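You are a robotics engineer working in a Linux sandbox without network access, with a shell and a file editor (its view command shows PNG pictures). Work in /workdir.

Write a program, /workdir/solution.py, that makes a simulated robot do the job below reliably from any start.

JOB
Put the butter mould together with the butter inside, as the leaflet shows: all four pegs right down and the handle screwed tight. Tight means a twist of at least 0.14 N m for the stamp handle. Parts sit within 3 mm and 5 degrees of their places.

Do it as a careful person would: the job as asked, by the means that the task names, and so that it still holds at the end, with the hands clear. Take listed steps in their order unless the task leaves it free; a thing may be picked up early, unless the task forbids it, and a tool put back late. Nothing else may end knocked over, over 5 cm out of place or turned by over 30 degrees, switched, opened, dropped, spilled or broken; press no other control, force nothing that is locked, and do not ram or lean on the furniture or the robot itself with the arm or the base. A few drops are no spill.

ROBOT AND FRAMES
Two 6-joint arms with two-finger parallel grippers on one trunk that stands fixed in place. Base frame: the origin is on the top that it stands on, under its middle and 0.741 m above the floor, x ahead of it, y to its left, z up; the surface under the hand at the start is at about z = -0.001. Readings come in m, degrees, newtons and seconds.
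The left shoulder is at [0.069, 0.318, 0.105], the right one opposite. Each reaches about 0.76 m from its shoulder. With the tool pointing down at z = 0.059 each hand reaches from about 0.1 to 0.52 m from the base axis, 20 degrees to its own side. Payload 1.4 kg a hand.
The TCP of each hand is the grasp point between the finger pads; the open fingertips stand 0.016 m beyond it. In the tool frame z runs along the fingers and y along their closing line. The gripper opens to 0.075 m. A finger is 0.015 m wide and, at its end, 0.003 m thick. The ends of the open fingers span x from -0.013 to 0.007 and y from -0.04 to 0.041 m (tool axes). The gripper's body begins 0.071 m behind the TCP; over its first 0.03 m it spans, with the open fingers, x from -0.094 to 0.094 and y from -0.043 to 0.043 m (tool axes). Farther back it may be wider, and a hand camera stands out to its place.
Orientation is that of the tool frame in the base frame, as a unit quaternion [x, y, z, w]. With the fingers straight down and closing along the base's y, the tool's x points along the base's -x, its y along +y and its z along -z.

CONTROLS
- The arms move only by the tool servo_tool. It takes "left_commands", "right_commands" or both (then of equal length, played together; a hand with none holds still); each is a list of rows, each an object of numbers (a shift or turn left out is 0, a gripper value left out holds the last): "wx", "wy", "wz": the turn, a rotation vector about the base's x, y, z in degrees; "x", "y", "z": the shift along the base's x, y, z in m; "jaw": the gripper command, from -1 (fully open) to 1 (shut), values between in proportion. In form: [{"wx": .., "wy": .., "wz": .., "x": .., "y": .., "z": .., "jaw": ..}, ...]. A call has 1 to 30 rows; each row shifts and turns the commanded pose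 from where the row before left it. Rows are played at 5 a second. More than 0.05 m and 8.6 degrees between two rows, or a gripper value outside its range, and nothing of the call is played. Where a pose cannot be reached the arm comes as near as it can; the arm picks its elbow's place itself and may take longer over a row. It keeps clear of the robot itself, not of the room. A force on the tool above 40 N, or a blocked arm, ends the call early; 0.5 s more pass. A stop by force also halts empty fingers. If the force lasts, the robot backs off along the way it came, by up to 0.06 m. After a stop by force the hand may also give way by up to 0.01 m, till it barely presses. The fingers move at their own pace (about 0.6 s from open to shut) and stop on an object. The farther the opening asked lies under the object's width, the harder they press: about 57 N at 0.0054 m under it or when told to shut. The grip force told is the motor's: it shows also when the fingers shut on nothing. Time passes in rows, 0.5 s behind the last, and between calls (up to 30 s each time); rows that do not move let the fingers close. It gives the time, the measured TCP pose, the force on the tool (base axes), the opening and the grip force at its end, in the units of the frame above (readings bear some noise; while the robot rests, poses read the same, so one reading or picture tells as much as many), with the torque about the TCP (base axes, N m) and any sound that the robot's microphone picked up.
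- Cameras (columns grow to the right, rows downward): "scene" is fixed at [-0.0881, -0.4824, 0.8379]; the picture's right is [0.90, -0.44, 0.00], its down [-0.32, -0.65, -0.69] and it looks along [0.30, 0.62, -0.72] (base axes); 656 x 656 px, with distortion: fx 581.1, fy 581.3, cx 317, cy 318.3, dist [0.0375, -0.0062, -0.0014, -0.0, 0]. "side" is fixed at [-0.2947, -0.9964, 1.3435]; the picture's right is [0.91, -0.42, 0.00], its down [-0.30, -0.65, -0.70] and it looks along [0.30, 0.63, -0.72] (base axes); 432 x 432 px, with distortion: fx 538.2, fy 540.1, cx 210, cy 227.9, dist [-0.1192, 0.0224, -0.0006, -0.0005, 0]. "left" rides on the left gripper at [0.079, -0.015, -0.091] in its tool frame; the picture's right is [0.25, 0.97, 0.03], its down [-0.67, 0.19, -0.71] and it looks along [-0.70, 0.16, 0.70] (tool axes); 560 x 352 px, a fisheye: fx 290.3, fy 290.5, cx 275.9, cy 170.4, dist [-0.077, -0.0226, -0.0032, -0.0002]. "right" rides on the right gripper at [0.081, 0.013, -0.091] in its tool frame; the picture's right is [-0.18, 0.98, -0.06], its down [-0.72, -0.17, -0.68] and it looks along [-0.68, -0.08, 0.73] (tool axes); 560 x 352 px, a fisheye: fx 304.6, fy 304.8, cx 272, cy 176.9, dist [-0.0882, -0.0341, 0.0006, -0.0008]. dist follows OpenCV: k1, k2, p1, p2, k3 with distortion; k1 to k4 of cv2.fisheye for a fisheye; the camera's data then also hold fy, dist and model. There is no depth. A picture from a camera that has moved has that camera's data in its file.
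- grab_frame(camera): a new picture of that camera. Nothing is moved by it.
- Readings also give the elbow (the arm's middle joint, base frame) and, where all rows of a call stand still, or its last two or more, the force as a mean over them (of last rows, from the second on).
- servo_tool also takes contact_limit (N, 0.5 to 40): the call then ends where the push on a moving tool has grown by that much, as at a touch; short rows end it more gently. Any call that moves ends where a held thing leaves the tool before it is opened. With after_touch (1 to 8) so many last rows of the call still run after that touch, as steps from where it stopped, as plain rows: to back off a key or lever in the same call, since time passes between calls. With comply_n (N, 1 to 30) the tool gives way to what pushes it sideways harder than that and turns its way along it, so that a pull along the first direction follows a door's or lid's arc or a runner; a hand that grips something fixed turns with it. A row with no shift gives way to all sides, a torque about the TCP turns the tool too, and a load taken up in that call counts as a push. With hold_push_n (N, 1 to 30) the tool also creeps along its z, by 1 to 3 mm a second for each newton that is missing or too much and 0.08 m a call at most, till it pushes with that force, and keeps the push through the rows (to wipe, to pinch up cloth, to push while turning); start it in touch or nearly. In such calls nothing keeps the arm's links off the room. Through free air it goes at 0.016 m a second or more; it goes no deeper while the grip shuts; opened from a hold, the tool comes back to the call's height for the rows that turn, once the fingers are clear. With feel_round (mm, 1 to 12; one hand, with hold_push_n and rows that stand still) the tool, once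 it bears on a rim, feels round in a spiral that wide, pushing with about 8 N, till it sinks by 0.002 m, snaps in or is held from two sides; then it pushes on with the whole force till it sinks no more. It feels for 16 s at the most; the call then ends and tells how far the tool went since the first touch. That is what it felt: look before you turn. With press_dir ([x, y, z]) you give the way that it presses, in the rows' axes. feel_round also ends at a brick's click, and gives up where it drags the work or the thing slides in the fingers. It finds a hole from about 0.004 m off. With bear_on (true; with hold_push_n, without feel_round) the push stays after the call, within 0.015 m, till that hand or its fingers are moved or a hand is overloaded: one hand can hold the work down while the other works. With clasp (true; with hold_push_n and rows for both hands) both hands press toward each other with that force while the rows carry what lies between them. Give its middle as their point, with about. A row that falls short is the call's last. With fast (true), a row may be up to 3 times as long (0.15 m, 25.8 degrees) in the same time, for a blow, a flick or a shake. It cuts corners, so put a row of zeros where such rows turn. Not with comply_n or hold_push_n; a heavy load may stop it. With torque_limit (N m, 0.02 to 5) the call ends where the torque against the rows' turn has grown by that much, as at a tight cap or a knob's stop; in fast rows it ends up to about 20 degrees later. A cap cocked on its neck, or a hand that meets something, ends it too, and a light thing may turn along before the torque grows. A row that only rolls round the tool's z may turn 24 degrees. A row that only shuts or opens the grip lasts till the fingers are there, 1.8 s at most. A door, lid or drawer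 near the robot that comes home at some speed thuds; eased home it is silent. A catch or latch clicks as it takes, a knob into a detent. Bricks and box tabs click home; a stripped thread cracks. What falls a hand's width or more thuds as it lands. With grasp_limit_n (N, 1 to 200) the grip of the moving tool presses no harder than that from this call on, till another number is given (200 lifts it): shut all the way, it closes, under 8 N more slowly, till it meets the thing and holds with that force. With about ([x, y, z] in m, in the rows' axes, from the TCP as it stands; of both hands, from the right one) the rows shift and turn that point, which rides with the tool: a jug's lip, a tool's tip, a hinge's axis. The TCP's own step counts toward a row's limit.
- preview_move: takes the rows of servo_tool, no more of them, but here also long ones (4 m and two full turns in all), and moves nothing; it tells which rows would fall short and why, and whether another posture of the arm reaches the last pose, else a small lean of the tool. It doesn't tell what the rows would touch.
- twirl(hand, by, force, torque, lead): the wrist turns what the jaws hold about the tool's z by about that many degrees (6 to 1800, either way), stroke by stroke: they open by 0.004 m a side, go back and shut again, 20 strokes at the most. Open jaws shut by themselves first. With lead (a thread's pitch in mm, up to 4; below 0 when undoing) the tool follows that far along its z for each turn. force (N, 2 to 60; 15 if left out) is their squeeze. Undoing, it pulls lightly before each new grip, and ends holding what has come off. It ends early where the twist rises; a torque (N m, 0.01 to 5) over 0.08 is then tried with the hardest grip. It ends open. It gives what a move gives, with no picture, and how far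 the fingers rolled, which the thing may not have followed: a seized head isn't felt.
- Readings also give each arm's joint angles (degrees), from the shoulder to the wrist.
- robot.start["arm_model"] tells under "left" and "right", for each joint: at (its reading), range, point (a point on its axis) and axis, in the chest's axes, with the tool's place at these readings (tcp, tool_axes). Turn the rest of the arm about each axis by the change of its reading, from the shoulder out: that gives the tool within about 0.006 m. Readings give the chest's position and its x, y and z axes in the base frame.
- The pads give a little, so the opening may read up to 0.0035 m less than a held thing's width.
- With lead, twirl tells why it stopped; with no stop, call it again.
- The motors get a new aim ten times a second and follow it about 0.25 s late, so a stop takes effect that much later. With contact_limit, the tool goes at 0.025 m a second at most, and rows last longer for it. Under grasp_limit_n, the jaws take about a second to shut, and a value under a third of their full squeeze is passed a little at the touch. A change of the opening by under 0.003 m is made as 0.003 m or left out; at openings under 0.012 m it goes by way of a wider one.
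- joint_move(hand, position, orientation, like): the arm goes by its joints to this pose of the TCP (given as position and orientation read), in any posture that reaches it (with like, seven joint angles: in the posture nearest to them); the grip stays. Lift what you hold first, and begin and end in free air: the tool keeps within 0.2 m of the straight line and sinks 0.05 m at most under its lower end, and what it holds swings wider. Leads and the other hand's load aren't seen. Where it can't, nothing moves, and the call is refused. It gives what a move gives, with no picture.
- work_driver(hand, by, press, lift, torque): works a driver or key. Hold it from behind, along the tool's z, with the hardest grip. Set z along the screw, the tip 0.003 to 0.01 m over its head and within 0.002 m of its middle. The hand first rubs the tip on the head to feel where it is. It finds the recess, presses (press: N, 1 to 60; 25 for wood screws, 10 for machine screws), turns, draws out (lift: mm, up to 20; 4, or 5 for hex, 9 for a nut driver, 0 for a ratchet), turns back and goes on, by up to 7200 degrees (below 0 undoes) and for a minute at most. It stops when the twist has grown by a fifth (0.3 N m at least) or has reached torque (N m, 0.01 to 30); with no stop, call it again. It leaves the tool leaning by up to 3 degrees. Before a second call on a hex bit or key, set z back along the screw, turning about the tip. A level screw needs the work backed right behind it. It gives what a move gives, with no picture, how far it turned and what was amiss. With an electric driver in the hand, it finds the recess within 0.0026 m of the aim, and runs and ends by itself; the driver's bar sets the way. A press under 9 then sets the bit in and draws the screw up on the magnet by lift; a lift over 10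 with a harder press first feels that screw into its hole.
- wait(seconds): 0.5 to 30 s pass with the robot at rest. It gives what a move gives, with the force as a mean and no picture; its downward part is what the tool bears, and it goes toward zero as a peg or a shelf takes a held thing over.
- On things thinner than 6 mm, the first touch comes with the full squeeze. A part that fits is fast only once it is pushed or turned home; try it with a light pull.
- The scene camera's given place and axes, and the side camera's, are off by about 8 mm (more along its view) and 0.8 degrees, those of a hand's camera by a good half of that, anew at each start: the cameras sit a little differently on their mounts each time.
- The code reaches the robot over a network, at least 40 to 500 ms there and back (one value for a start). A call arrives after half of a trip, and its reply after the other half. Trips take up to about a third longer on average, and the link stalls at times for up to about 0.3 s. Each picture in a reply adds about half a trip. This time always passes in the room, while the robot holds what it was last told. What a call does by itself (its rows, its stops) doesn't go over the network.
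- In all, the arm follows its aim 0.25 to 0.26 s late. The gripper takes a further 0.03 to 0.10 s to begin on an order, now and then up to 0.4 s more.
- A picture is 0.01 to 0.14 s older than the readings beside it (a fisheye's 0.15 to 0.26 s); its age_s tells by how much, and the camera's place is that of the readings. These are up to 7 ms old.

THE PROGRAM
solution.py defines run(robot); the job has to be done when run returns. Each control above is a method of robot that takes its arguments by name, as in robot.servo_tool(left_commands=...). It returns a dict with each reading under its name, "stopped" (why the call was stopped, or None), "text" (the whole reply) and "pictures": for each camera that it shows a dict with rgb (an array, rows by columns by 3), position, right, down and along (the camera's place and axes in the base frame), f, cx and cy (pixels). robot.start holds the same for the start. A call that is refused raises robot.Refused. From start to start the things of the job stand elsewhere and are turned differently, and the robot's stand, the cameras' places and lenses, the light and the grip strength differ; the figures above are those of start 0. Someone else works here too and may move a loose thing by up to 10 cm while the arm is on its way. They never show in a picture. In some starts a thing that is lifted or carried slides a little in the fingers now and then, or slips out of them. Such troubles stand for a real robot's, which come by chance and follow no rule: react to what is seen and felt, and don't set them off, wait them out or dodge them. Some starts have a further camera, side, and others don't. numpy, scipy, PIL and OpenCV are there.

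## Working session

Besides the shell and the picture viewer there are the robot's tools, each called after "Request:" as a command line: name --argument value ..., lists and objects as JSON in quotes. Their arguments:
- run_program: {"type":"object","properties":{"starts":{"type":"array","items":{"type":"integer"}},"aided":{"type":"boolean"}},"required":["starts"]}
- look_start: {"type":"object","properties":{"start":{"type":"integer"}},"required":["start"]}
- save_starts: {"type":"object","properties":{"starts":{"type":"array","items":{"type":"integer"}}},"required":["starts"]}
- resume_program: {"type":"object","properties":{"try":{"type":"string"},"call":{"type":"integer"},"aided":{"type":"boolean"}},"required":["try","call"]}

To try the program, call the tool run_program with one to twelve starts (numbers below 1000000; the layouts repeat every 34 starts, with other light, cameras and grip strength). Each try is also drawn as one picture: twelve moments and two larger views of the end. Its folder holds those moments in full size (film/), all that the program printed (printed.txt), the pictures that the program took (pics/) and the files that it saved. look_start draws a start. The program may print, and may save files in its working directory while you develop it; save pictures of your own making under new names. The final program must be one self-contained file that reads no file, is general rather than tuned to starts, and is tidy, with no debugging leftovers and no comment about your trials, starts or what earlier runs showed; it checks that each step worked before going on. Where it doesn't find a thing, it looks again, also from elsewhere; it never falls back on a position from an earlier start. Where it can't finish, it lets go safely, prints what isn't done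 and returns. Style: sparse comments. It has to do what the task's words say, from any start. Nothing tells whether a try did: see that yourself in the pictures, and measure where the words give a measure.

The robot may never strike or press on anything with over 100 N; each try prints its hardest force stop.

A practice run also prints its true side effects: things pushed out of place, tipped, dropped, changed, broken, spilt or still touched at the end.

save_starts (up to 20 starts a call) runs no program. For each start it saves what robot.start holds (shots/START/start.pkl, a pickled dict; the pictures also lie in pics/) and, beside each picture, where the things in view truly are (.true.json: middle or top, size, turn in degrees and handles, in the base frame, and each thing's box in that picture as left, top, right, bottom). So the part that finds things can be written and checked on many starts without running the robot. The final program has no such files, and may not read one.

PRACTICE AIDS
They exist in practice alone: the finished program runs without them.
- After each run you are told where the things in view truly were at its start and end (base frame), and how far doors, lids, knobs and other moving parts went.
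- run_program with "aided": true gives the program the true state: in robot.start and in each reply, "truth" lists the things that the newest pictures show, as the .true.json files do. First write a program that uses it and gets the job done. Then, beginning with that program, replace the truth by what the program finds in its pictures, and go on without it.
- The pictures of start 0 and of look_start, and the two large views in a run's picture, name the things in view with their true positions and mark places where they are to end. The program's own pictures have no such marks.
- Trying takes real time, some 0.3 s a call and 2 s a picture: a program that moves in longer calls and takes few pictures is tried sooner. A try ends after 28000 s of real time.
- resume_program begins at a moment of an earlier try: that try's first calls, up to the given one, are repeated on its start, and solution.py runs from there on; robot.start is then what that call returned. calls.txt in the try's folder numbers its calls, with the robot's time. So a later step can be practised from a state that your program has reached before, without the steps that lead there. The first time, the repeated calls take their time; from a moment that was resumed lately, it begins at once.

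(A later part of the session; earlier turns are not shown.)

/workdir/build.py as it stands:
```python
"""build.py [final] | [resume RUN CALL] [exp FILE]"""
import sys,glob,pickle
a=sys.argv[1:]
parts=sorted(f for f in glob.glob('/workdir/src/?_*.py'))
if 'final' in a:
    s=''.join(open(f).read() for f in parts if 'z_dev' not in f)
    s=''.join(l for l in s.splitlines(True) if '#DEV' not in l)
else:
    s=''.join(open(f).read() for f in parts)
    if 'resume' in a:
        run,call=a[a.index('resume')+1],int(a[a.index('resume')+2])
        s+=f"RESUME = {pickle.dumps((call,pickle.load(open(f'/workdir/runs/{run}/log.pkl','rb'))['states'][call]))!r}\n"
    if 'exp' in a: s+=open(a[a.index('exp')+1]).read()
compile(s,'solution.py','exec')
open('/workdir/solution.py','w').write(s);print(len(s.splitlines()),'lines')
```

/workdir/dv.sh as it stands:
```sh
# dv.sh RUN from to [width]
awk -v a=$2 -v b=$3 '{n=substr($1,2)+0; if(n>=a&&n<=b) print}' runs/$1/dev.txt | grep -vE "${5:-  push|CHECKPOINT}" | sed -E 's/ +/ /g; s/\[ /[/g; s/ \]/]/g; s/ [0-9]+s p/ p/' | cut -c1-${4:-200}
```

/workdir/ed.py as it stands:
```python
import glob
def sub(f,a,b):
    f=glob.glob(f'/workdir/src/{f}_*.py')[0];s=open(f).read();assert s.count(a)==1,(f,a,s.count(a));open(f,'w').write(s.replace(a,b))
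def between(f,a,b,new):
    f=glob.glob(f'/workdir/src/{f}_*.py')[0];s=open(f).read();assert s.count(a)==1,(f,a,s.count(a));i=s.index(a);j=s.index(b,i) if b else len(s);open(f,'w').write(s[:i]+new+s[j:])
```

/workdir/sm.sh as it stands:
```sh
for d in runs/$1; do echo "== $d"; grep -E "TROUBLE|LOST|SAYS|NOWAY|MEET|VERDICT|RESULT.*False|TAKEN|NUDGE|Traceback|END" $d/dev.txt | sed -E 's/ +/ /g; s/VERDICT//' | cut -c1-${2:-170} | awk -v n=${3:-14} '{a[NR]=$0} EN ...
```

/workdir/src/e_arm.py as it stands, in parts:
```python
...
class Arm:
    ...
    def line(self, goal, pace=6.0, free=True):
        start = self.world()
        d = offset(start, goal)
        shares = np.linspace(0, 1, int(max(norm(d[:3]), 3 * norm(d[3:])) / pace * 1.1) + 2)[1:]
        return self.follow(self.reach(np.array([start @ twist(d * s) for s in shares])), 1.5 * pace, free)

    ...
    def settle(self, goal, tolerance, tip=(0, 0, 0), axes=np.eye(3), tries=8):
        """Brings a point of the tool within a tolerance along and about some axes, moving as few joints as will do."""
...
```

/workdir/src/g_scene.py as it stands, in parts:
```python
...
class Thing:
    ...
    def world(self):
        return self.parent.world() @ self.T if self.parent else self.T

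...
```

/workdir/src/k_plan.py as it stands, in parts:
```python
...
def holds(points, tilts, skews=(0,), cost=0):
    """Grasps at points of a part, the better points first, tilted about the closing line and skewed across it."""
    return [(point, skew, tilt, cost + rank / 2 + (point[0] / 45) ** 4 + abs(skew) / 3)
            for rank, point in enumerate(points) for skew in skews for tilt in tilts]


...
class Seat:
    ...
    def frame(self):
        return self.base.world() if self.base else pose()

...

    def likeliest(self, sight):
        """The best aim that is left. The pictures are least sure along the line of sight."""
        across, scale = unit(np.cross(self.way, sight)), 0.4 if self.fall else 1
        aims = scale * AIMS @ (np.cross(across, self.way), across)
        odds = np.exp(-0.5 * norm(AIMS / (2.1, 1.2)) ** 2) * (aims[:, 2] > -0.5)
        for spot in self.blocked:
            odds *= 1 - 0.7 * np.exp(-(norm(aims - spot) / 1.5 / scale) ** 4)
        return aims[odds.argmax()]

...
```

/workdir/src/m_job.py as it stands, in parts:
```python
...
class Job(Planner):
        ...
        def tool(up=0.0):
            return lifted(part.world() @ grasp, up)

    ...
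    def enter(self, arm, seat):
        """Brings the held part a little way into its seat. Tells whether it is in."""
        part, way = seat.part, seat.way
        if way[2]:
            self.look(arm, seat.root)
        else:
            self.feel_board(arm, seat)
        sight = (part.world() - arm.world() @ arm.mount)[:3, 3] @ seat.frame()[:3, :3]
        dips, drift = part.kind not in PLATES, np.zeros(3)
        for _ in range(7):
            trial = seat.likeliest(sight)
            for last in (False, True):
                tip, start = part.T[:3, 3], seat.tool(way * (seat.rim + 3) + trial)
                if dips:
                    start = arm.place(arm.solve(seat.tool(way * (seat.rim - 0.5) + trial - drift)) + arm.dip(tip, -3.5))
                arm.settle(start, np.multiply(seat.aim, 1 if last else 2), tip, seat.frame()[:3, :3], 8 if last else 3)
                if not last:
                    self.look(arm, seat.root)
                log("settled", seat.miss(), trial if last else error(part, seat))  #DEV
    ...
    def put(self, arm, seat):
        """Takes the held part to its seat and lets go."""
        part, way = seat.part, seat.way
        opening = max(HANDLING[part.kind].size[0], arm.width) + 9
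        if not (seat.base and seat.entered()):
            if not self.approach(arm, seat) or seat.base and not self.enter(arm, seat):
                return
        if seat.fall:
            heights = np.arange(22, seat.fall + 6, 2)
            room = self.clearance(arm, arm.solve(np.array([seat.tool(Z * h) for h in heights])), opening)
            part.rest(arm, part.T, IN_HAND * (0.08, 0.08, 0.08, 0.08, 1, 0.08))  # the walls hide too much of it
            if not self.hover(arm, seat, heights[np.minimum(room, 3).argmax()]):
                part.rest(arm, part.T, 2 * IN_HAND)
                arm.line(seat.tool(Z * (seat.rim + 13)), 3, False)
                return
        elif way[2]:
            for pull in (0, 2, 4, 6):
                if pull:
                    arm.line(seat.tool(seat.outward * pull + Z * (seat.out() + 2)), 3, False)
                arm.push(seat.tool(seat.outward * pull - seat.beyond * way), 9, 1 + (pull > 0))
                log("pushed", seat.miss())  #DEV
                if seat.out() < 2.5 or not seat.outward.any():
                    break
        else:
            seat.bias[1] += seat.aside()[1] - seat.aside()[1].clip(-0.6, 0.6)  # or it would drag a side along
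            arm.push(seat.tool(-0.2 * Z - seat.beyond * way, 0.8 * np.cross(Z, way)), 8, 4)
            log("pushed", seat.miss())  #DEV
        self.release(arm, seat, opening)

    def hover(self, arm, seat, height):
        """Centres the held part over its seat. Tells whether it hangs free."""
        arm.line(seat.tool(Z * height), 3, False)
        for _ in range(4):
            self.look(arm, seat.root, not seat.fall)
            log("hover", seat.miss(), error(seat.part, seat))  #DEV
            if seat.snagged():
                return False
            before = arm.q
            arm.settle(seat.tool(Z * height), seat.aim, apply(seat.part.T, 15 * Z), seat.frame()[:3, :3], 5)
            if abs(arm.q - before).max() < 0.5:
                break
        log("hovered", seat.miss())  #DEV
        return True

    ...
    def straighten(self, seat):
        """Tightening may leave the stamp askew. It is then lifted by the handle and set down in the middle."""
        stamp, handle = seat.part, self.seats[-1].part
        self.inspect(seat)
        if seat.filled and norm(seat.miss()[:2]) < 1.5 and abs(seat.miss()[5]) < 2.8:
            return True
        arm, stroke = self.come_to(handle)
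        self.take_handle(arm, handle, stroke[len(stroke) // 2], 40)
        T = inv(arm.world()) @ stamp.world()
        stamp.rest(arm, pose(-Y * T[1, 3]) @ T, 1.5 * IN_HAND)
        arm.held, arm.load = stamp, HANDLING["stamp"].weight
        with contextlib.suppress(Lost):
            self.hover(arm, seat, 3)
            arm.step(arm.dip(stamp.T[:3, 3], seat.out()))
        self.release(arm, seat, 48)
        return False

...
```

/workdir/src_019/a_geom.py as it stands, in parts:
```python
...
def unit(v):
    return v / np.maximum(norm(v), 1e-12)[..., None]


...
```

```bash
cd /workdir && cat > edit9.py <<'E'
from ed import *
sub('m','''        sight = (part.world() - arm.world() @ arm.mount)[:3, 3] @ seat.frame()[:3, :3]
        dips, drift''','''        dips, drift''')
sub('m','seat.likeliest(sight)','seat.likeliest()')
sub('k','''    def likeliest(self, sight):
        """The best aim that is left. The pictures are least sure along the line of sight."""
        across, scale = unit(np.cross(self.way, sight))''','''    def sight(self):
        """From the hand's camera to the part that the hand holds."""
        arm = self.part.parent
        return (self.part.world() - arm.world() @ arm.mount)[:3, 3] @ self.frame()[:3, :3]

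    def likeliest(self):
        """The best aim that is left. The pictures are least sure along the line of sight."""
        across, scale = unit(np.cross(self.way, self.sight()))''')
sub('m','''            if not self.hover(arm, seat, heights[np.minimum(room, 3).argmax()]):
''','''            ahead = 1.2 * np.sign(seat.sight()[0])  # it lands a little nearer than it looks
            if not self.hover(arm, seat, X * ahead + Z * heights[np.minimum(room, 3).argmax()]):
''')
sub('m','def hover(self, arm, seat, height):','def hover(self, arm, seat, shift):')
sub('m','arm.line(seat.tool(Z * height), 3, False)','arm.line(seat.tool(shift), 3, False)')
sub('m','arm.settle(seat.tool(Z * height), seat.aim','arm.settle(seat.tool(shift), seat.aim')
sub('m','self.hover(arm, seat, 3)','self.hover(arm, seat, 3 * Z)')
E
python edit9.py; python build.py && (time python dry.py 0 7 14 17 2>&1 | tail -8 | cut -c1-260)
```

```text
2273 lines
         ~~~~~~~~^^
  File "<string>", line 458, in work
  File "/workdir/dry.py", line 56, in <lambda>
    np.random.seed(s+int(os.environ.get('SEED',0)));bot=Bot(shot(s));job=bot.job=Job(bot);Job.survey=lambda j:setup(j,s);t0=time.time();LOG.clear()
                                                                                                              ~~~~~^^^^^
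  File "/workdir/dry.py", line 43, in setup
    H=next(t for t in job.things if t.kind=='peg holder')
StopIteration
real	1m12.036s
user	1m17.547s
sys	0m0.302s
```

```bash
cd /workdir && cat dryall.sh; (time python dry.py 0 7 14 2>&1 | tail -8 | cut -c1-260)
```

```text
export OPENBLAS_NUM_THREADS=1; (python3 dry.py $(seq 0 2 33) > d0.txt 2>&1 & python3 dry.py $(seq 1 2 33) > d1.txt 2>&1; wait); sort -n d0.txt d1.txt | sed "s/'<module>:[0-9]*', //; s/calls//; s/pics [0-9]*//" | cut -c1-200
         ~~~~~~~~^^
  File "<string>", line 458, in work
  File "/workdir/dry.py", line 56, in <lambda>
    np.random.seed(s+int(os.environ.get('SEED',0)));bot=Bot(shot(s));job=bot.job=Job(bot);Job.survey=lambda j:setup(j,s);t0=time.time();LOG.clear()
                                                                                                              ~~~~~^^^^^
  File "/workdir/dry.py", line 43, in setup
    H=next(t for t in job.things if t.kind=='peg holder')
StopIteration
real	1m10.306s
user	1m15.853s
sys	0m0.244s
```

```bash
cd /workdir && sed -n 30,62p dry.py | cut -c1-220; grep -E "^14 " d0.txt | cut -c1-200; cat lay.py | cut -c1-200
```

```text
                s.r[h+'_position']=T[:3,3]/1000;s.r[h+'_orientation']=Rotation.from_matrix(T[:3,:3]).as_quat()
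                if 'jaw' in r:
                    w=37.5*(1-r['jaw']);s.r[h+'_torque']=[0,0,.5 if k.get('grasp_limit_n')==40 else .05]
                    if w==0:
                        a=s.job.arms[HANDS.index(h)];P=apply(a.world(),PAD+np.arange(-38,38,.5)[:,None]*Y+3*Z)
                        w=max((t.shape.distance(apply(inv(t.world()),P))<.3).sum()*.5 for t in s.job.things)
                        H=[t for t in s.job.things if t.kind=='handle'][0];H.T=pose(-Z*2*(k.get('grasp_limit_n')==18))@H.T
                    s.r[h+'_width']=w/1000;s.r[h+'_grasp_force']=5
        return s.r
def setup(job,s):
    tt=true_things(truth(s));z=[T for n,T,_ in tt if n=='board'][0][2,3]
    job.things=[Thing(n,pose(-Z*z)@T@(turn(Z*90) if n=='handle' else pose())) for n,T,_ in tt]
    job.things.sort(key=lambda t:(t.kind=='handle',t.kind=='stamp'));job.board=next(t for t in job.things if t.kind=='board');job.tuned=job.arms
    H=next(t for t in job.things if t.kind=='peg holder')
    for t in job.things:
        if t.kind=='peg': t.rest(H,inv(H.T)@t.T,(1,1,1,1,1,0))
    for a in job.arms: a.errors=job.robot.err[a.hand];a.note(a.reply)
    for a in job.arms: a.follow([TUCKED+a.q*(1,0,0,0,0,1)])
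_cu=Job.close_up
def cu(j,end):
    for e in j.seats[2:4]*j.tight: e.part.T=pose(e.way*2.2)@e.part.T
    return _cu(j,end)
Job.close_up=cu
if __name__=='__main__':
  for s in [int(a) for a in sys.argv[1:] if a[0]!='-']:
    if not truth(s): continue
    np.random.seed(s+int(os.environ.get('SEED',0)));bot=Bot(shot(s));job=bot.job=Job(bot);Job.survey=lambda j:setup(j,s);t0=time.time();LOG.clear()
    try: job.work();job.stand_back();LOG.extend(job.undone())
    except Trouble as e: LOG.append('TROUBLE '+str(e)+str([f.name+':'+str(f.lineno) for f in traceback.extract_tb(e.__traceback__)][-3:]))
    print(s,*dict.fromkeys(LOG),'calls',bot.n,'pics',bot.p,'%.0fs'%(time.time()-t0),flush=True)
14 h:L-40(4.1)>T Sr35/4 calls 314 pics 103 82s
import json,glob,pickle,numpy as np
def truth(s):
    T={}
    for f in glob.glob(f'shots/{s}/pics/*.true.json'):
        for t in json.load(open(f))['things']:
            T[(t['name'],tuple(t['centre']))]=t
    return sorted(T.values(),key=lambda t:t['name'])
if __name__=='__main__':
  sizes={}
  for s in range(34):
    T=truth(s)
    if not T: continue
    o=f'{s}: '
    for t in T:
        sizes.setdefault(t['name'],set()).add(tuple(t['size']))
        if t['name'] in('peg','long side','end piece','leaflet','butter tile'): continue
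        c=t['centre']; o+=f"{''.join(w[:2] for w in t['name'].split())}({c[0]:.2f},{c[1]:.2f},{t['yaw']:.0f}{',t%d'%t['tilt'] if t['tilt'] else ''}) "
        if t['name']=='mould board': o+=f"z{t['foot_top_z'][0]} "
    print(o)
  print(sizes)
```

```bash
cd /workdir && tail -3 d1.txt | cut -c1-200; sed -i "s/    if not truth(s): continue/    if not any(t['name']=='peg holder' for t in truth(s)): continue/" dry.py; export OPENBLAS_NUM_THREADS=1; (python dry.py 0 2 & python dry.py 14 15; wait) 2>&1 | tail -8 | cut -c1-200; python build.py; rm -rf src_022; cp -r src src_022
```

```text
29 l:L50(11.0) l:L40(6.2) LIMIT -80 -7 calls 300 pics 100 20s
31 h:R-90(6.9)>T e:R-0(5.8) calls 330 pics 103 63s
33 l:L60(15.0) l:L60(12.6) e:L50(12.2) e:L50(10.6) h:L130(43.9)>T Sl23/14 e:L40(10.0) e:L10(5.6) calls 283 pics 103 35s
0 calls 294 pics 100 21s
2 h:L80(7.9)>T calls 296 pics 103 42s
15 l:L40(6.8) l:L20(10.1) b:R10(7.1)>T h:L-105(8.3)>T Sl25/14 e:L10(6.5) e:L10(6.7) calls 291 pics 106 71s
2273 lines
```

Request:
run_program --starts '[0,7,14,19,21,25,27,28,31,32,17,4]' --aided true

```text
start 0: the program ran to its end; ended at 1309 s after 622 calls; force stops 0; side effects: none; picture: runs/022_start0/film.png
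truly, at the start (base frame, m): mould board middle [0.268, 0.194, 0.014], turned -89.0 degrees; long side middle [0.319, 0.52, 0.041], turned 111.0 degrees; long side middle [0.367, 0.538, 0.041], turned 111.0 degrees; end piece middle [0.221, 0.483, 0.041], turned 111.0 degrees; end piece middle [0.27, 0.501, 0.041], turned 111.0 degrees; peg middle [0.206, 0.018, 0.039], turned -68.0 degrees; peg middle [0.205, -0.028, 0.039], turned 38.0 degrees; peg middle [0.204, -0.074, 0.039], turned -95.0 degrees; peg middle [0.203, -0.12, 0.039], turned 65.0 degrees; butter block middle [0.036, -0.106, 0.021], turned -159.0 degrees; butter stamp middle [0.42, 0.095, 0.015], turned -37.0 degrees; stamp handle middle [0.417, 0.309, 0.015], turned -112.0 degrees; slotted holder middle [0.294, 0.511, 0.01], turned -69.0 degrees; butter tile middle [0.363, -0.056, 0.003], turned -106.0 degrees; peg holder middle [0.205, -0.051, 0.017], turned -91.0 degrees; leaflet middle [0.652, 0.075, 0.132], turned -93.0 degrees
truly, at the end (base frame, m): mould board middle [0.269, 0.194, 0.014], turned -89.0 degrees; long side middle [0.305, 0.195, 0.051], turned -89.0 degrees; long side middle [0.232, 0.194, 0.051], turned -89.0 degrees; end piece middle [0.268, 0.257, 0.051], turned 2.0 degrees; end piece middle [0.27, 0.132, 0.051], turned 1.0 degrees; peg middle [0.306, 0.119, 0.067], turned -14.0 degrees; peg middle [0.233, 0.117, 0.067], turned 74.0 degrees; peg middle [0.303, 0.271, 0.067], turned 145.0 degrees; peg middle [0.231, 0.27, 0.067], turned 74.0 degrees; butter block middle [0.27, 0.192, 0.051], turned 91.0 degrees; butter stamp middle [0.269, 0.195, 0.089], turned -88.0 degrees; stamp handle middle [0.269, 0.195, 0.115], turned -160.0 degrees; slotted holder middle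 [0.294, 0.511, 0.01], turned -69.0 degrees; apple cider bottle middle [0.262, -0.81, 0.074], turned -93.0 degrees
The mould is together and the handle is tight.

start 7: the program ran to its end; ended at 1502 s after 652 calls; force stops 0; side effects: none; picture: runs/022_start7/film.png
truly, at the start (base frame, m): mould board middle [0.252, 0.21, 0.006], turned 76.0 degrees; long side middle [0.326, 0.517, 0.033], turned 121.0 degrees; long side middle [0.371, 0.544, 0.033], turned 121.0 degrees; end piece middle [0.238, 0.462, 0.033], turned 121.0 degrees; end piece middle [0.282, 0.49, 0.033], turned 121.0 degrees; peg middle [0.272, -0.075, 0.031], turned 101.0 degrees; peg middle [0.267, -0.12, 0.031], turned 6.0 degrees; peg middle [0.263, -0.166, 0.031], turned 170.0 degrees; peg middle [0.258, -0.212, 0.031], turned -146.0 degrees; butter block middle [0.418, -0.08, 0.019], turned 63.0 degrees; butter stamp middle [0.472, 0.281, 0.007], turned -174.0 degrees; stamp handle middle [0.453, 0.347, 0.006], turned -78.0 degrees; slotted holder middle [0.304, 0.503, 0.002], turned -59.0 degrees; peg holder middle [0.265, -0.143, 0.009], turned -96.0 degrees; butter tile middle [0.429, 0.009, -0.005], turned -84.0 degrees
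truly, at the end (base frame, m): mould board middle [0.252, 0.211, 0.006], turned 76.0 degrees; long side middle [0.288, 0.203, 0.043], turned 76.0 degrees; long side middle [0.217, 0.22, 0.043], turned 76.0 degrees; end piece middle [0.267, 0.271, 0.043], turned -14.0 degrees; end piece middle [0.237, 0.151, 0.043], turned -14.0 degrees; peg middle [0.269, 0.129, 0.059], turned 151.0 degrees; peg middle [0.307, 0.276, 0.059], turned -29.0 degrees; peg middle [0.236, 0.294, 0.059], turned 1.0 degrees; peg middle [0.199, 0.147, 0.059], turned -122.0 degrees; butter block middle [0.254, 0.213, 0.043], turned 77.0 degrees; butter stamp middle [0.251, 0.211, 0.081], turned -104.0 degrees; stamp handle middle [0.251, 0.211, 0.106], turned -147.0 degrees; slotted holder middle [0.304, 0.503, 0.002], turned -59.0 degrees; peg holder middle [0.264, -0.143, 0.009], turned -96.0 degrees
The mould is together and the handle is tight.

start 14: the program ran to its end; ended at 1561 s after 691 calls; force stops 0; side effects: none; picture: runs/022_start14/film.png
truly, at the start (base frame, m): mould board middle [0.328, -0.213, 0.007], turned -83.0 degrees; long side middle [0.221, 0.097, 0.034], turned 130.0 degrees; long side middle [0.261, 0.13, 0.034], turned 130.0 degrees; end piece middle [0.141, 0.031, 0.034], turned 130.0 degrees; end piece middle [0.181, 0.064, 0.034], turned 130.0 degrees; peg middle [0.173, -0.405, 0.032], turned 78.0 degrees; peg middle [0.171, -0.451, 0.032], turned 124.0 degrees; peg middle [0.169, -0.497, 0.032], turned -84.0 degrees; peg middle [0.167, -0.543, 0.032], turned 44.0 degrees; butter block middle [0.525, -0.51, 0.019], turned 14.0 degrees; butter stamp middle [0.511, -0.354, 0.008], turned -95.0 degrees; stamp handle middle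 [0.404, 0.038, 0.008], turned -155.0 degrees; lid middle [0.662, 0.274, 0.118], turned -92.0 degrees; butter tile middle [0.445, -0.524, -0.004], turned -87.0 degrees; stoneware jar middle [0.662, 0.274, 0.053], turned -92.0 degrees; slotted holder middle [0.201, 0.081, 0.003], turned -50.0 degrees
truly, at the end (base frame, m): mould board middle [0.328, -0.213, 0.007], turned -83.0 degrees; long side middle [0.364, -0.209, 0.044], turned -83.0 degrees; long side middle [0.292, -0.217, 0.044], turned 97.0 degrees; end piece middle [0.32, -0.151, 0.044], turned 7.0 degrees; end piece middle [0.335, -0.275, 0.044], turned 7.0 degrees; peg middle [0.282, -0.142, 0.06], turned -35.0 degrees; peg middle [0.373, -0.285, 0.06], turned -165.0 degrees; peg middle [0.301, -0.293, 0.06], turned -10.0 degrees; peg middle [0.355, -0.134, 0.06], turned -38.0 degrees; butter block middle [0.327, -0.214, 0.044], turned 97.0 degrees; butter stamp middle [0.328, -0.212, 0.082], turned 98.0 degrees; stamp handle middle [0.328, -0.212, 0.108], turned -6.0 degrees; peg holder middle [0.17, -0.475, 0.01], turned -93.0 degrees; butter tile middle [0.445, -0.524, -0.004], turned -87.0 degrees
The mould is together and the handle is tight.

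start 19: the program ran to its end; ended at 1521 s after 888 calls; force stops 0; side effects: none; picture: runs/022_start19/film.png
truly, at the start (base frame, m): mould board middle [0.279, 0.264, 0.013], turned 86.0 degrees; long side middle [0.301, 0.595, 0.04], turned 96.0 degrees; long side middle [0.352, 0.601, 0.04], turned 96.0 degrees; end piece middle [0.197, 0.583, 0.04], turned 96.0 degrees; end piece middle [0.249, 0.589, 0.04], turned 96.0 degrees; peg middle [0.275, 0.041, 0.038], turned -126.0 degrees; peg middle [0.278, -0.005, 0.038], turned -9.0 degrees; peg middle [0.281, -0.05, 0.038], turned -152.0 degrees; peg middle [0.284, -0.096, 0.038], turned -123.0 degrees; butter block middle [0.053, 0.111, 0.02], turned 148.0 degrees; butter stamp middle [0.492, 0.541, 0.014], turned -171.0 degrees; stamp handle middle [0.541, 0.292, 0.014], turned -61.0 degrees; butter tile middle [0.416, 0.041, 0.002], turned -83.0 degrees; leaflet middle [0.694, 0.229, 0.131], turned -91.0 degrees; peg holder middle [0.28, -0.027, 0.016], turned -86.0 degrees; slotted holder middle [0.275, 0.592, 0.009], turned -84.0 degrees
truly, at the end (base frame, m): mould board middle [0.278, 0.264, 0.013], turned 86.0 degrees; long side middle [0.242, 0.27, 0.05], turned -94.0 degrees; long side middle [0.315, 0.262, 0.05], turned -94.0 degrees; end piece middle [0.275, 0.202, 0.05], turned -6.0 degrees; end piece middle [0.283, 0.328, 0.05], turned -7.0 degrees; peg middle [0.31, 0.186, 0.066], turned -49.0 degrees; peg middle [0.237, 0.194, 0.066], turned 68.0 degrees; peg middle [0.247, 0.346, 0.066], turned -112.0 degrees; peg middle [0.32, 0.337, 0.066], turned -173.0 degrees; butter block middle [0.277, 0.265, 0.05], turned 88.0 degrees; butter stamp middle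 [0.278, 0.262, 0.098], turned -79.0 degrees; stamp handle middle [0.279, 0.262, 0.134], turned -142.0 degrees; slotted holder middle [0.275, 0.592, 0.009], turned -84.0 degrees; apple cider bottle middle [0.323, -0.742, 0.073], turned -91.0 degrees; cherry cider bottle middle [0.251, -0.841, 0.073], turned -91.0 degrees
Giving up: the handle does not go into its place.
Not done: handle not in its place, handle not tight.

start 21: the program ran to its end; ended at 1495 s after 645 calls; force stops 0; side effects: none; picture: runs/022_start21/film.png
truly, at the start (base frame, m): mould board middle [0.342, 0.204, 0.011], turned -93.0 degrees; long side middle [0.303, 0.468, 0.038], turned 80.0 degrees; long side middle [0.355, 0.459, 0.038], turned -99.0 degrees; end piece middle [0.201, 0.485, 0.038], turned 80.0 degrees; end piece middle [0.252, 0.477, 0.038], turned 80.0 degrees; peg middle [0.194, -0.05, 0.036], turned -43.0 degrees; peg middle [0.18, -0.094, 0.036], turned 94.0 degrees; peg middle [0.166, -0.137, 0.036], turned 176.0 degrees; peg middle [0.152, -0.181, 0.036], turned -163.0 degrees; butter block middle [0.135, 0.12, 0.018], turned 75.0 degrees; butter stamp middle [0.507, 0.116, 0.012], turned -123.0 degrees; stamp handle middle [0.506, 0.346, 0.012], turned -29.0 degrees; slotted holder middle [0.278, 0.472, 0.007], turned -100.0 degrees; butter tile middle [0.389, -0.084, 0.0], turned -129.0 degrees; peg holder middle [0.173, -0.115, 0.014], turned -108.0 degrees; leaflet middle [0.706, 0.087, 0.128], turned -100.0 degrees
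truly, at the end (base frame, m): mould board middle [0.342, 0.204, 0.011], turned -93.0 degrees; long side middle [0.305, 0.207, 0.048], turned 87.0 degrees; long side middle [0.379, 0.202, 0.048], turned -93.0 degrees; end piece middle [0.338, 0.142, 0.048], turned -3.0 degrees; end piece middle [0.345, 0.266, 0.048], turned -3.0 degrees; peg middle [0.374, 0.126, 0.064], turned 32.0 degrees; peg middle [0.383, 0.278, 0.064], turned 163.0 degrees; peg middle [0.301, 0.13, 0.064], turned -38.0 degrees; peg middle [0.309, 0.283, 0.064], turned 68.0 degrees; butter block middle [0.341, 0.205, 0.048], turned 88.0 degrees; butter stamp middle [0.342, 0.205, 0.086], turned 84.0 degrees; stamp handle middle [0.342, 0.205, 0.111], turned 65.0 degrees; slotted holder middle [0.278, 0.472, 0.007], turned -100.0 degrees; peg holder middle [0.173, -0.116, 0.014], turned -107.0 degrees; butter tile middle [0.389, -0.084, 0.0], turned -129.0 degrees
The mould is together and the handle is tight.

start 25: the program ran to its end; ended at 1745 s after 695 calls; force stops 0; side effects: none; picture: runs/022_start25/film.png
truly, at the start (base frame, m): mould board middle [0.364, 0.216, 0.012], turned -149.0 degrees; long side middle [0.531, 0.44, 0.039], turned 40.0 degrees; long side middle [0.564, 0.4, 0.039], turned 40.0 degrees; end piece middle [0.463, 0.519, 0.039], turned 40.0 degrees; end piece middle [0.497, 0.479, 0.039], turned 40.0 degrees; peg middle [0.198, 0.063, 0.037], turned 141.0 degrees; peg middle [0.164, 0.032, 0.037], turned -53.0 degrees; peg middle [0.13, 0.001, 0.037], turned -166.0 degrees; peg middle [0.096, -0.03, 0.037], turned 88.0 degrees; butter block middle [0.64, 0.211, 0.019], turned 153.0 degrees; butter stamp middle [0.385, -0.06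, 0.021], turned 45.0 degrees; stamp handle middle [0.468, 0.056, 0.013], turned -114.0 degrees; butter tile middle [0.379, -0.055, 0.001], turned -114.0 degrees; leaflet middle [0.68, -0.112, 0.13], turned -142.0 degrees; slotted holder middle [0.514, 0.46, 0.008], turned -140.0 degrees; peg holder middle [0.147, 0.017, 0.015], turned -138.0 degrees
truly, at the end (base frame, m): mould board middle [0.364, 0.216, 0.012], turned -149.0 degrees; long side middle [0.382, 0.184, 0.049], turned 31.0 degrees; long side middle [0.346, 0.247, 0.049], turned 31.0 degrees; end piece middle [0.418, 0.247, 0.049], turned -60.0 degrees; end piece middle [0.311, 0.184, 0.049], turned -59.0 degrees; peg middle [0.411, 0.286, 0.065], turned -169.0 degrees; peg middle [0.447, 0.224, 0.065], turned -67.0 degrees; peg middle [0.317, 0.146, 0.065], turned -27.0 degrees; peg middle [0.28, 0.208, 0.065], turned -134.0 degrees; butter block middle [0.363, 0.216, 0.049], turned -148.0 degrees; butter stamp middle [0.363, 0.216, 0.087], turned 31.0 degrees; stamp handle middle [0.363, 0.216, 0.113], turned -135.0 degrees
The mould is together and the handle is tight.

start 27: the program ran to its end; ended at 1348 s after 645 calls; force stops 0; side effects: none; picture: runs/022_start27/film.png
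truly, at the start (base frame, m): mould board middle [0.283, -0.109, 0.006], turned -121.0 degrees; long side middle [0.353, 0.175, 0.033], turned 62.0 degrees; long side middle [0.399, 0.15, 0.033], turned 62.0 degrees; end piece middle [0.262, 0.225, 0.033], turned 62.0 degrees; end piece middle [0.308, 0.2, 0.033], turned -117.0 degrees; peg middle [0.171, -0.328, 0.031], turned 117.0 degrees; peg middle [0.189, -0.37, 0.031], turned 70.0 degrees; peg middle [0.207, -0.413, 0.031], turned -139.0 degrees; peg middle [0.224, -0.455, 0.031], turned 170.0 degrees; butter block middle [0.506, -0.437, 0.013], turned 100.0 degrees; butter stamp middle [0.466, -0.203, 0.007], turned 90.0 degrees; stamp handle middle [0.484, -0.042, 0.007], turned -2.0 degrees; slotted holder middle [0.331, 0.187, 0.002], turned -118.0 degrees; peg holder middle [0.198, -0.392, 0.009], turned -67.0 degrees; butter tile middle [0.394, -0.347, -0.005], turned -63.0 degrees; stoneware jar middle [0.731, 0.374, 0.052], turned -124.0 degrees
truly, at the end (base frame, m): mould board middle [0.284, -0.109, 0.006], turned -121.0 degrees; long side middle [0.315, -0.128, 0.043], turned 59.0 degrees; long side middle [0.252, -0.091, 0.043], turned -121.0 degrees; end piece middle [0.316, -0.057, 0.043], turned 149.0 degrees; end piece middle [0.252, -0.162, 0.043], turned -31.0 degrees; peg middle [0.213, -0.156, 0.059], turned -116.0 degrees; peg middle [0.354, -0.063, 0.059], turned 106.0 degrees; peg middle [0.276, -0.193, 0.059], turned 43.0 degrees; peg middle [0.291, -0.025, 0.059], turned -94.0 degrees; butter block middle [0.283, -0.109, 0.043], turned -122.0 degrees; butter stamp middle [0.284, -0.109, 0.081], turned 59.0 degrees; stamp handle middle [0.284, -0.109, 0.107], turned 132.0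 degrees; peg holder middle [0.198, -0.392, 0.009], turned -67.0 degrees; butter tile middle [0.394, -0.347, -0.005], turned -63.0 degrees; slotted holder middle [0.331, 0.187, 0.002], turned -118.0 degrees
The mould is together and the handle is tight.

start 28: the program ran to its end; ended at 798 s after 374 calls; force stops 1, the hardest at 40 N; side effects: none; picture: runs/022_start28/film.png
truly, at the start (base frame, m): mould board middle [0.292, 0.214, 0.006], turned -96.0 degrees; long side middle [0.298, 0.459, 0.033], turned 106.0 degrees; long side middle [0.348, 0.473, 0.033], turned 106.0 degrees; end piece middle [0.198, 0.43, 0.033], turned 106.0 degrees; end piece middle [0.248, 0.445, 0.033], turned 106.0 degrees; peg middle [0.189, 0.009, 0.031], turned -15.0 degrees; peg middle [0.2, -0.036, 0.031], turned -83.0 degrees; peg middle [0.211, -0.08, 0.031], turned -99.0 degrees; peg middle [0.222, -0.125, 0.031], turned 126.0 degrees; butter block middle [0.426, -0.109, 0.013], turned 67.0 degrees; butter stamp middle [0.447, 0.12, 0.007], turned 86.0 degrees; stamp handle middle [0.427, 0.393, 0.007], turned -20.0 degrees; slotted holder middle [0.273, 0.452, 0.002], turned -74.0 degrees; butter tile middle [0.331, -0.073, -0.005], turned -96.0 degrees; peg holder middle [0.206, -0.058, 0.009], turned -76.0 degrees
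truly, at the end (base frame, m): mould board middle [0.292, 0.214, 0.006], turned -96.0 degrees; long side middle [0.256, 0.221, 0.043], turned -96.0 degrees; long side middle [0.329, 0.21, 0.043], turned 85.0 degrees; end piece middle [0.199, 0.43, 0.033], turned 106.0 degrees; end piece middle [0.248, 0.45, 0.033], turned 106.0 degrees; peg middle [0.189, 0.009, 0.031], turned -15.0 degrees; peg middle [0.2, -0.036, 0.031], turned -83.0 degrees; peg middle [0.211, -0.08, 0.031], turned -99.0 degrees; peg middle [0.222, -0.125, 0.031], turned 126.0 degrees; butter block middle [0.426, -0.109, 0.013], turned 67.0 degrees; butter stamp middle [0.447, 0.12, 0.007], turned 86.0 degrees; stamp handle middle [0.427, 0.393, 0.007], turned -20.0 degrees; slotted holder middle [0.273, 0.452, 0.002], turned -74.0 degrees; butter tile middle [0.331, -0.073, -0.005], turned -96.0 degrees; peg holder middle [0.206, -0.058, 0.009], turned -76.0 degrees
Giving up: the long side does not stay in its place.
Not done: end piece not in its place, long side not in its place, end piece not in its place, peg not in its place, peg not in its place, peg not in its place, peg not in its place, butter not in its place, stamp not in its place, handle not in its place, handle not tight.

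start 31: the program ran to its end; ended at 1845 s after 975 calls; force stops 0; side effects: bm butter broken; picture: runs/022_start31/film.png
truly, at the start (base frame, m): mould board middle [0.226, -0.17, 0.006], turned -69.0 degrees; long side middle [0.343, 0.157, 0.033], turned 116.0 degrees; long side middle [0.39, 0.18, 0.033], turned 116.0 degrees; end piece middle [0.25, 0.111, 0.033], turned 116.0 degrees; end piece middle [0.297, 0.134, 0.033], turned 116.0 degrees; peg middle [0.215, -0.373, 0.031], turned -45.0 degrees; peg middle [0.201, -0.417, 0.031], turned -23.0 degrees; peg middle [0.187, -0.46, 0.031], turned -164.0 degrees; peg middle [0.172, -0.504, 0.031], turned 0.0 degrees; butter block middle [0.465, -0.267, 0.013], turned -59.0 degrees; butter stamp middle [0.479, -0.448, 0.015], turned -133.0 degrees; stamp handle middle [0.455, -0.098, 0.007], turned 52.0 degrees; butter tile middle [0.452, -0.434, -0.005], turned -11.0 degrees; slotted holder middle [0.32, 0.145, 0.002], turned -64.0 degrees; peg holder middle [0.194, -0.439, 0.009], turned -108.0 degrees; lid middle [0.695, 0.279, 0.117], turned -87.0 degrees
truly, at the end (base frame, m): mould board middle [0.226, -0.171, 0.006], turned -69.0 degrees; long side middle [0.26, -0.158, 0.043], turned 111.0 degrees; long side middle [0.193, -0.186, 0.043], turned 111.0 degrees; end piece middle [0.248, -0.23, 0.043], turned 22.0 degrees; end piece middle [0.204, -0.114, 0.043], turned -159.0 degrees; peg middle [0.166, -0.115, 0.059], turned -122.0 degrees; peg middle [0.287, -0.229, 0.059], turned -138.0 degrees; peg middle [0.233, -0.087, 0.059], turned -61.0 degrees; peg middle [0.22, -0.257, 0.059], turned -113.0 degrees; butter block middle [0.218, -0.164, 0.069], turned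 110.0 degrees; butter stamp middle [0.479, -0.448, 0.015], turned -133.0 degrees; stamp handle middle [0.455, -0.098, 0.007], turned 52.0 degrees; peg holder middle [0.194, -0.439, 0.009], turned -108.0 degrees; butter tile middle [0.452, -0.434, -0.005], turned -11.0 degrees
Giving up: the butter does not stay in its place.
Not done: butter not in its place, stamp not in its place, handle not in its place, handle not tight.

start 32: the program ran to its end; ended at 1499 s after 639 calls; force stops 0; side effects: none; picture: runs/022_start32/film.png
truly, at the start (base frame, m): mould board middle [0.229, 0.196, 0.007], turned -98.0 degrees; long side middle [0.28, 0.51, 0.034], turned 79.0 degrees; long side middle [0.331, 0.5, 0.034], turned 79.0 degrees; end piece middle [0.178, 0.529, 0.034], turned 79.0 degrees; end piece middle [0.229, 0.519, 0.034], turned 79.0 degrees; peg middle [0.21, 0.001, 0.032], turned -155.0 degrees; peg middle [0.219, -0.044, 0.032], turned -28.0 degrees; peg middle [0.229, -0.089, 0.032], turned -174.0 degrees; peg middle [0.238, -0.134, 0.032], turned 74.0 degrees; butter block middle [0.342, -0.109, 0.022], turned -147.0 degrees; butter stamp middle [0.509, -0.021, 0.008], turned -176.0 degrees; stamp handle middle [0.419, 0.246, 0.008], turned 161.0 degrees; butter tile middle [0.357, -0.053, -0.004], turned -102.0 degrees; slotted holder middle [0.254, 0.514, 0.003], turned -101.0 degrees; peg holder middle [0.224, -0.067, 0.01], turned -78.0 degrees; leaflet middle [0.713, 0.072, 0.124], turned -102.0 degrees
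truly, at the end (base frame, m): mould board middle [0.229, 0.196, 0.007], turned -98.0 degrees; long side middle [0.193, 0.201, 0.044], turned -99.0 degrees; long side middle [0.265, 0.19, 0.044], turned 81.0 degrees; end piece middle [0.239, 0.256, 0.044], turned -9.0 degrees; end piece middle [0.22, 0.134, 0.044], turned -9.0 degrees; peg middle [0.253, 0.115, 0.06], turned 35.0 degrees; peg middle [0.182, 0.126, 0.06], turned 160.0 degrees; peg middle [0.205, 0.276, 0.06], turned -174.0 degrees; peg middle [0.276, 0.265, 0.06], turned -61.0 degrees; butter block middle [0.228, 0.195, 0.044], turned -98.0 degrees; butter stamp middle [0.228, 0.196, 0.082], turned -98.0 degrees; stamp handle middle [0.228, 0.196, 0.107], turned 93.0 degrees; slotted holder middle [0.254, 0.514, 0.003], turned -101.0 degrees; peg holder middle [0.224, -0.066, 0.01], turned -78.0 degrees; butter tile middle [0.357, -0.053, -0.004], turned -102.0 degrees
The mould is together and the handle is tight.

start 17: the program ran to its end; ended at 1892 s after 806 calls; force stops 0; side effects: none; picture: runs/022_start17/film.png
truly, at the start (base frame, m): mould board middle [0.32, 0.201, 0.014], turned -168.0 degrees; long side middle [0.658, 0.18, 0.041], turned 24.0 degrees; long side middle [0.679, 0.133, 0.041], turned 24.0 degrees; end piece middle [0.615, 0.275, 0.041], turned 24.0 degrees; end piece middle [0.636, 0.228, 0.041], turned 24.0 degrees; peg middle [0.251, -0.027, 0.039], turned -48.0 degrees; peg middle [0.218, -0.059, 0.039], turned -169.0 degrees; peg middle [0.185, -0.091, 0.039], turned -89.0 degrees; peg middle [0.152, -0.123, 0.039], turned 68.0 degrees; butter block middle [0.107, 0.139, 0.021], turned 14.0 degrees; butter stamp middle [0.33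, -0.092, 0.023], turned 44.0 degrees; stamp handle middle [0.483, 0.077, 0.015], turned 36.0 degrees; peg holder middle [0.202, -0.075, 0.017], turned -136.0 degrees; leaflet middle [0.554, -0.174, 0.132], turned -134.0 degrees; butter tile middle [0.391, -0.062, 0.003], turned -151.0 degrees; slotted holder middle [0.647, 0.204, 0.01], turned -156.0 degrees
truly, at the end (base frame, m): mould board middle [0.32, 0.201, 0.014], turned -168.0 degrees; long side middle [0.326, 0.165, 0.051], turned 12.0 degrees; long side middle [0.312, 0.237, 0.051], turned 11.0 degrees; end piece middle [0.38, 0.213, 0.051], turned -78.0 degrees; end piece middle [0.259, 0.188, 0.051], turned -79.0 degrees; peg middle [0.401, 0.18, 0.067], turned -50.0 degrees; peg middle [0.387, 0.251, 0.067], turned -172.0 degrees; peg middle [0.252, 0.15, 0.067], turned -94.0 degrees; peg middle [0.237, 0.221, 0.067], turned 65.0 degrees; butter block middle [0.321, 0.202, 0.051], turned -168.0 degrees; butter stamp middle [0.319, 0.201, 0.089], turned 12.0 degrees; stamp handle middle [0.319, 0.201, 0.115], turned 85.0 degrees
The mould is together and the handle is tight.

start 4: the program ran to its end; ended at 1282 s after 438 calls; force stops 0; side effects: none; picture: runs/022_start4/film.png
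truly, at the start (base frame, m): mould board middle [0.318, 0.205, 0.011], turned -104.0 degrees; long side middle [0.35, 0.529, 0.038], turned 92.0 degrees; long side middle [0.402, 0.531, 0.038], turned 92.0 degrees; end piece middle [0.246, 0.526, 0.038], turned 92.0 degrees; end piece middle [0.298, 0.528, 0.038], turned 92.0 degrees; peg middle [0.138, -0.027, 0.036], turned -3.0 degrees; peg middle [0.151, -0.071, 0.036], turned -104.0 degrees; peg middle [0.163, -0.115, 0.036], turned -45.0 degrees; peg middle [0.176, -0.159, 0.036], turned 68.0 degrees; butter block middle [0.473, -0.003, 0.022], turned -97.0 degrees; butter stamp middle [0.464, 0.174, 0.012], turned 82.0 degrees; stamp handle middle [0.559, 0.189, 0.012], turned -103.0 degrees; slotted holder middle [0.324, 0.529, 0.007], turned -88.0 degrees; butter tile middle [0.428, -0.119, 0.0], turned -82.0 degrees; peg holder middle [0.157, -0.093, 0.014], turned -74.0 degrees
truly, at the end (base frame, m): mould board middle [0.318, 0.205, 0.011], turned -104.0 degrees; long side middle [0.353, 0.197, 0.048], turned -104.0 degrees; long side middle [0.402, 0.531, 0.038], turned 92.0 degrees; end piece middle [0.246, 0.526, 0.038], turned 92.0 degrees; end piece middle [0.298, 0.528, 0.038], turned 92.0 degrees; peg middle [0.138, -0.027, 0.036], turned -3.0 degrees; peg middle [0.151, -0.071, 0.036], turned -104.0 degrees; peg middle [0.163, -0.115, 0.036], turned -45.0 degrees; peg middle [0.176, -0.159, 0.036], turned 68.0 degrees; butter block middle [0.473, -0.003, 0.022], turned -97.0 degrees; butter stamp middle [0.464, 0.174, 0.012], turned 82.0 degrees; stamp handle middle [0.559, 0.189, 0.012], turned -103.0 degrees; slotted holder middle [0.324, 0.529, 0.007], turned -88.0 degrees; butter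 tile middle [0.428, -0.119, 0.0], turned -82.0 degrees; peg holder middle [0.157, -0.093, 0.014], turned -74.0 degrees
Giving up: the long side is not to be found.
Not done: long side not in its place, end piece not in its place, long side not in its place, end piece not in its place, peg not in its place, peg not in its place, peg not in its place, peg not in its place, butter not in its place, stamp not in its place, handle not in its place, handle not tight.
```

```bash
cd /workdir && sh sm.sh '022*' 150 5 | cut -c1-150
```

```text
== runs/022_start0
[478 950s p120 m286] RESULT handle False 0.86/47 [-0.2 -0.2 3.2 -0.4 0.4 0. ] true [ 1.9 -3. 126. ] t0 err [ 0.6 -0.4 -2.9]
[577 1235s p133 m299] SAYS servo_tool ['stopped in row 12 (left hand): the torque grew by the amount asked; the commanded pose is now the measured one
[622 1309s p144 m309]  side 0.8/0, side 0.7/0, piece 2.0/1, piece 1.0/0, peg 1.0/0, peg 1.0/0, peg 1.6/0, peg 1.1/0, block 2.2/0, stamp 1.0/1, handle 
[622 1309s p144 m309] END cpu 111
== runs/022_start14
[652 1489s p144 m516] SAYS servo_tool ['stopped in row 13 (right hand): the torque grew by the amount asked; the commanded pose is now the measured on
[691 1560s p155 m526]  side 0.6/0, side 0.6/0, piece 1.6/0, piece 1.5/0, peg 0.6/0, peg 1.6/0, peg 0.5/0, peg 0.6/0, block 1.4/0, stamp 1.0/1, handle 
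[691 1560s p155 m526] END cpu 183
== runs/022_start17
[345 810s p73 m222] RESULT end piece False 0.85/97 [30.2 -1.1 -0.4 -0.2 -0.1 -0.5] true [90. 0.3 52. ] t0 err [-1.1 1.3 0.3]
[347 814s p74 m223] RESULT end piece False 0.91/112 [29.4 -0.4 0.5 -0.5 -0.5 -0.4] true [90. 0.3 52. ] t0 err [-0.1 0.4 -0.6]
[349 817s p75 m224] RESULT end piece False 0.86/107 [29.2 0.8 -0.4 -0. 0.4 -0.5] true [90. 0.3 52. ] t0 err [-0.4 -0.6 0.3]
[613 1329s p131 m298] RESULT stamp False 0.88/141 [ 1.3 0.7 3.6 0.9 -6.8 1.2] true [-1. 0.2 90. ] t0 err [-0.4 -0.3 -3.7]
[765 1810s p154 m321] SAYS servo_tool ['stopped in row 12 (left hand): the torque grew by the amount asked; the commanded pose is now the measured one
[806 1892s p164 m330]  side 1.6/0, side 0.4/1, piece 0.8/0, piece 1.4/1, peg 1.0/0, peg 1.8/0, peg 1.8/0, peg 1.4/0, block 1.4/0, stamp 1.0/0, handle 
[806 1892s p164 m330] END cpu 151
== runs/022_start19
[417 852s p101 m240] RESULT butter False 0.92/89 [-3. 0.7 -6.7 2.9 1.7 0.5] true [-0.1 1. 52. ] t0 err [2.3 1.4 6.7]
[553 1052s p127 m266] TROUBLE the handle does not go into its place
[664 1206s p144 m283] TROUBLE the handle does not go into its place
[773 1357s p160 m299] TROUBLE the handle does not go into its place
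[882 1506s p176 m315] TROUBLE the handle does not go into its place
[888 1520s p177 m315]  side 3.5/0, side 0.7/0, piece 1.7/2, piece 3.2/3, peg 0.7/0, peg 3.0/0, peg 4.0/0, peg 0.2/0, block 1.4/2, stamp 10.2/15, handl
[888 1520s p177 m315] END cpu 109
... 8
== runs/022_start21
[538 1150s p126 m500] RESULT handle False 0.90/46 [ 0.3 -0.2 3.4 0.4 0. 0. ] true [ -2. 0.9 125. ] t0 err [-1.3 0.6 -4.1]
[627 1458s p139 m513] SAYS servo_tool ['stopped in row 14 (left hand): the torque grew by the amount asked; the commanded pose is now the measured one
[645 1494s p144 m517]  side 1.1/1, side 0.4/0, piece 1.4/0, piece 1.1/0, peg 0.9/0, peg 0.6/0, peg 0.6/1, peg 1.6/1, block 1.4/1, stamp 1.0/3, handle 
[645 1494s p144 m517] END cpu 130
== runs/022_start25
[447 1111s p110 m375] RESULT stamp False 0.85/138 [ 1.9 -0.6 6.2 -0.9 -7.6 -1.5] true [-1.7 1. 90. ] t0 err [-1.5 1.3 -6.2]
[570 1497s p130 m395] SAYS servo_tool ['stopped in row 16 (left hand): the torque grew by the amount asked; the commanded pose is now the measured one
[695 1744s p160 m424]  side 1.1/0, side 1.0/0, piece 1.8/1, piece 0.9/0, peg 1.2/0, peg 0.9/0, peg 1.2/0, peg 0.6/0, block 1.0/1, stamp 1.0/0, handle 
[695 1744s p160 m424] END cpu 118
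== runs/022_start27
[497 976s p121 m368] RESULT handle False 0.91/43 [ 0.4 0.1 3. -0. -0.4 0. ] true [ 1.4 -0.3 126. ] t0 err [ 0.5 0.4 -2.8]
[590 1258s p134 m381] SAYS servo_tool ['stopped in row 11 (right hand): the torque grew by the amount asked; the commanded pose is now the measured on
[645 1348s p147 m393]  side 0.5/0, side 1.1/0, piece 0.6/0, piece 0.9/0, peg 1.3/0, peg 0.4/0, peg 0.6/0, peg 0.6/0, block 1.0/1, stamp 0.0/0, handle 
[645 1348s p147 m393] END cpu 107
== runs/022_start28
[126 365s p42 m185] SAYS servo_tool ['stopped in row 9 (left hand): the held thing left the tool; the commanded pose is now the measured one'] stopped
[126 365s p42 m185] LOST long side
[137 393s p46 m235] SAYS servo_tool ['stops so far: 1, the hardest at 40 N', 'stopped in row 12 (left hand): the force on the tool passed its limit at
[138 396s p46 m235] SAYS servo_tool ['stops so far: 1, the hardest at 40 N'] None
[139 397s p46 m235] SAYS servo_tool ['stops so far: 1, the hardest at 40 N'] None
[374 798s p102 m345]  side 3.2/0, side 0.5/1, piece 184.7/68, piece 182.7/68, peg 148.6/0, peg 187.0/0, peg 227.4/0, peg 270.3/0, block 351.0/17, stam
[374 798s p102 m345] END cpu 91
... 213
== runs/022_start31
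[197 469s p57 m201] RESULT end piece False 0.90/112 [-12.2 -1.5 -0. -0.9 -0.4 -0.3] true [-73.2 -0.8 52. ] t0 err [ 0.3 0.2 -0.1]
[199 474s p58 m202] RESULT end piece False 0.83/104 [-9.8 -1.3 2.6 -1.9 -2.3 -0.6] true [-73.2 -0.8 52. ] t0 err [-1.1 -0.6 -2.7]
[201 476s p59 m203] RESULT end piece False 0.86/132 [-11.6 -1.3 0.3 0. 0.1 -0.2] true [-73.2 -0.8 52. ] t0 err [-0.6 0.5 -0.4]
[432 880s p102 m363] LOST butter
[459 920s p106 m389] LOST butter
[975 1844s p209 m1077]  side 0.3/0, side 2.2/0, piece 2.1/1, piece 0.1/0, peg 2.0/3, peg 0.7/0, peg 0.3/0, peg 2.6/0, block 28.1/36, stamp 380.9/64, h
[975 1844s p209 m1077] END cpu 146
... 30
== runs/022_start32
[390 924s p96 m289] SAYS servo_tool ['stopped in row 2 (left hand): the held thing left the tool; the commanded pose is now the measured one'] stopped
[451 1030s p109 m302] RESULT stamp False 0.77/100 [ 3.6 -0.5 1.9 0.2 -2.9 2.1] true [ 1.1 -0.9 90. ] t0 err [-1.7 -0.3 -2. ]
[592 1416s p129 m322] SAYS servo_tool ['stopped in row 16 (left hand): the torque grew by the amount asked; the commanded pose is now the measured one
[639 1498s p142 m334]  side 0.4/1, side 1.0/1, piece 1.6/1, piece 1.7/1, peg 2.1/0, peg 0.3/0, peg 1.8/0, peg 0.8/0, block 1.4/0, stamp 1.0/0, handle 
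[639 1498s p142 m334] END cpu 121
== runs/022_start4
[105 344s p35 m175] LOST long side
[188 577s p68 m559] TROUBLE the long side is not to be found
[270 802s p101 m841] TROUBLE the long side is not to be found
[352 1035s p134 m1177] TROUBLE the long side is not to be found
[436 1274s p167 m1507] TROUBLE the long side is not to be found
[438 1282s p168 m1507]  side 1.1/0, side 338.5/16, piece 276.0/74, piece 266.3/74, peg 211.5/0, peg 241.5/0, peg 276.2/0, peg 313.5/0, block 260.7/7, 
[438 1282s p168 m1507] END cpu 165
... 8
== runs/022_start7
[400 900s p102 m331] slide? butter 0.57 -> 0.88 [ 3.6 -0.5 3.9 -1.2 -6.6 0. ] TAKEN
[449 979s p115 m345] RESULT stamp False 0.72/144 [ 0.7 -0.5 5.8 -1.4 -5.8 -1.4] true [ 1. 0.2 90. ] t0 err [ 1.9 0.3 -5.9]
[586 1350s p135 m365] SAYS servo_tool ['stopped in row 11 (left hand): the torque grew by the amount asked; the commanded pose is now the measured one
[652 1502s p152 m381]  side 1.0/0, side 0.6/0, piece 0.8/0, piece 0.8/0, peg 0.4/0, peg 1.2/0, peg 1.5/0, peg 1.0/0, block 2.8/1, stamp 1.0/0, handle 
[652 1502s p152 m381] END cpu 109
```

```bash
cd /workdir && sh dv.sh 022_start4 95 140 190 | grep -v "find" | cut -c1-190 | tail -16
```

```text
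[95 p34 m174] look 0.80 slack [-0. 0.1 1.8 0.1 -0.3 -0.] | rack 0.68/218 [-0.6 -2.3 -0. 0. 0. -0.1]
[95 p34 m174] part 0.86/89 err [4.6 0.3 -0.2]
[97 p35 m175] look 0.80 slack [0.2 -0.2 -0.7 -0.5 0.1 -0.] | rack 0.63/228 [0.2 0.3 0. -0. -0. 0.1]
[97 p35 m175] part 0.87/102 err [4.3 0.5 -0.2]
[102 p35 m175] gripped 13.3 57.0 [-0.9 -0.5 -0. 0.2 -0.2 -0.1]
[105 p35 m175] LOST long side
```

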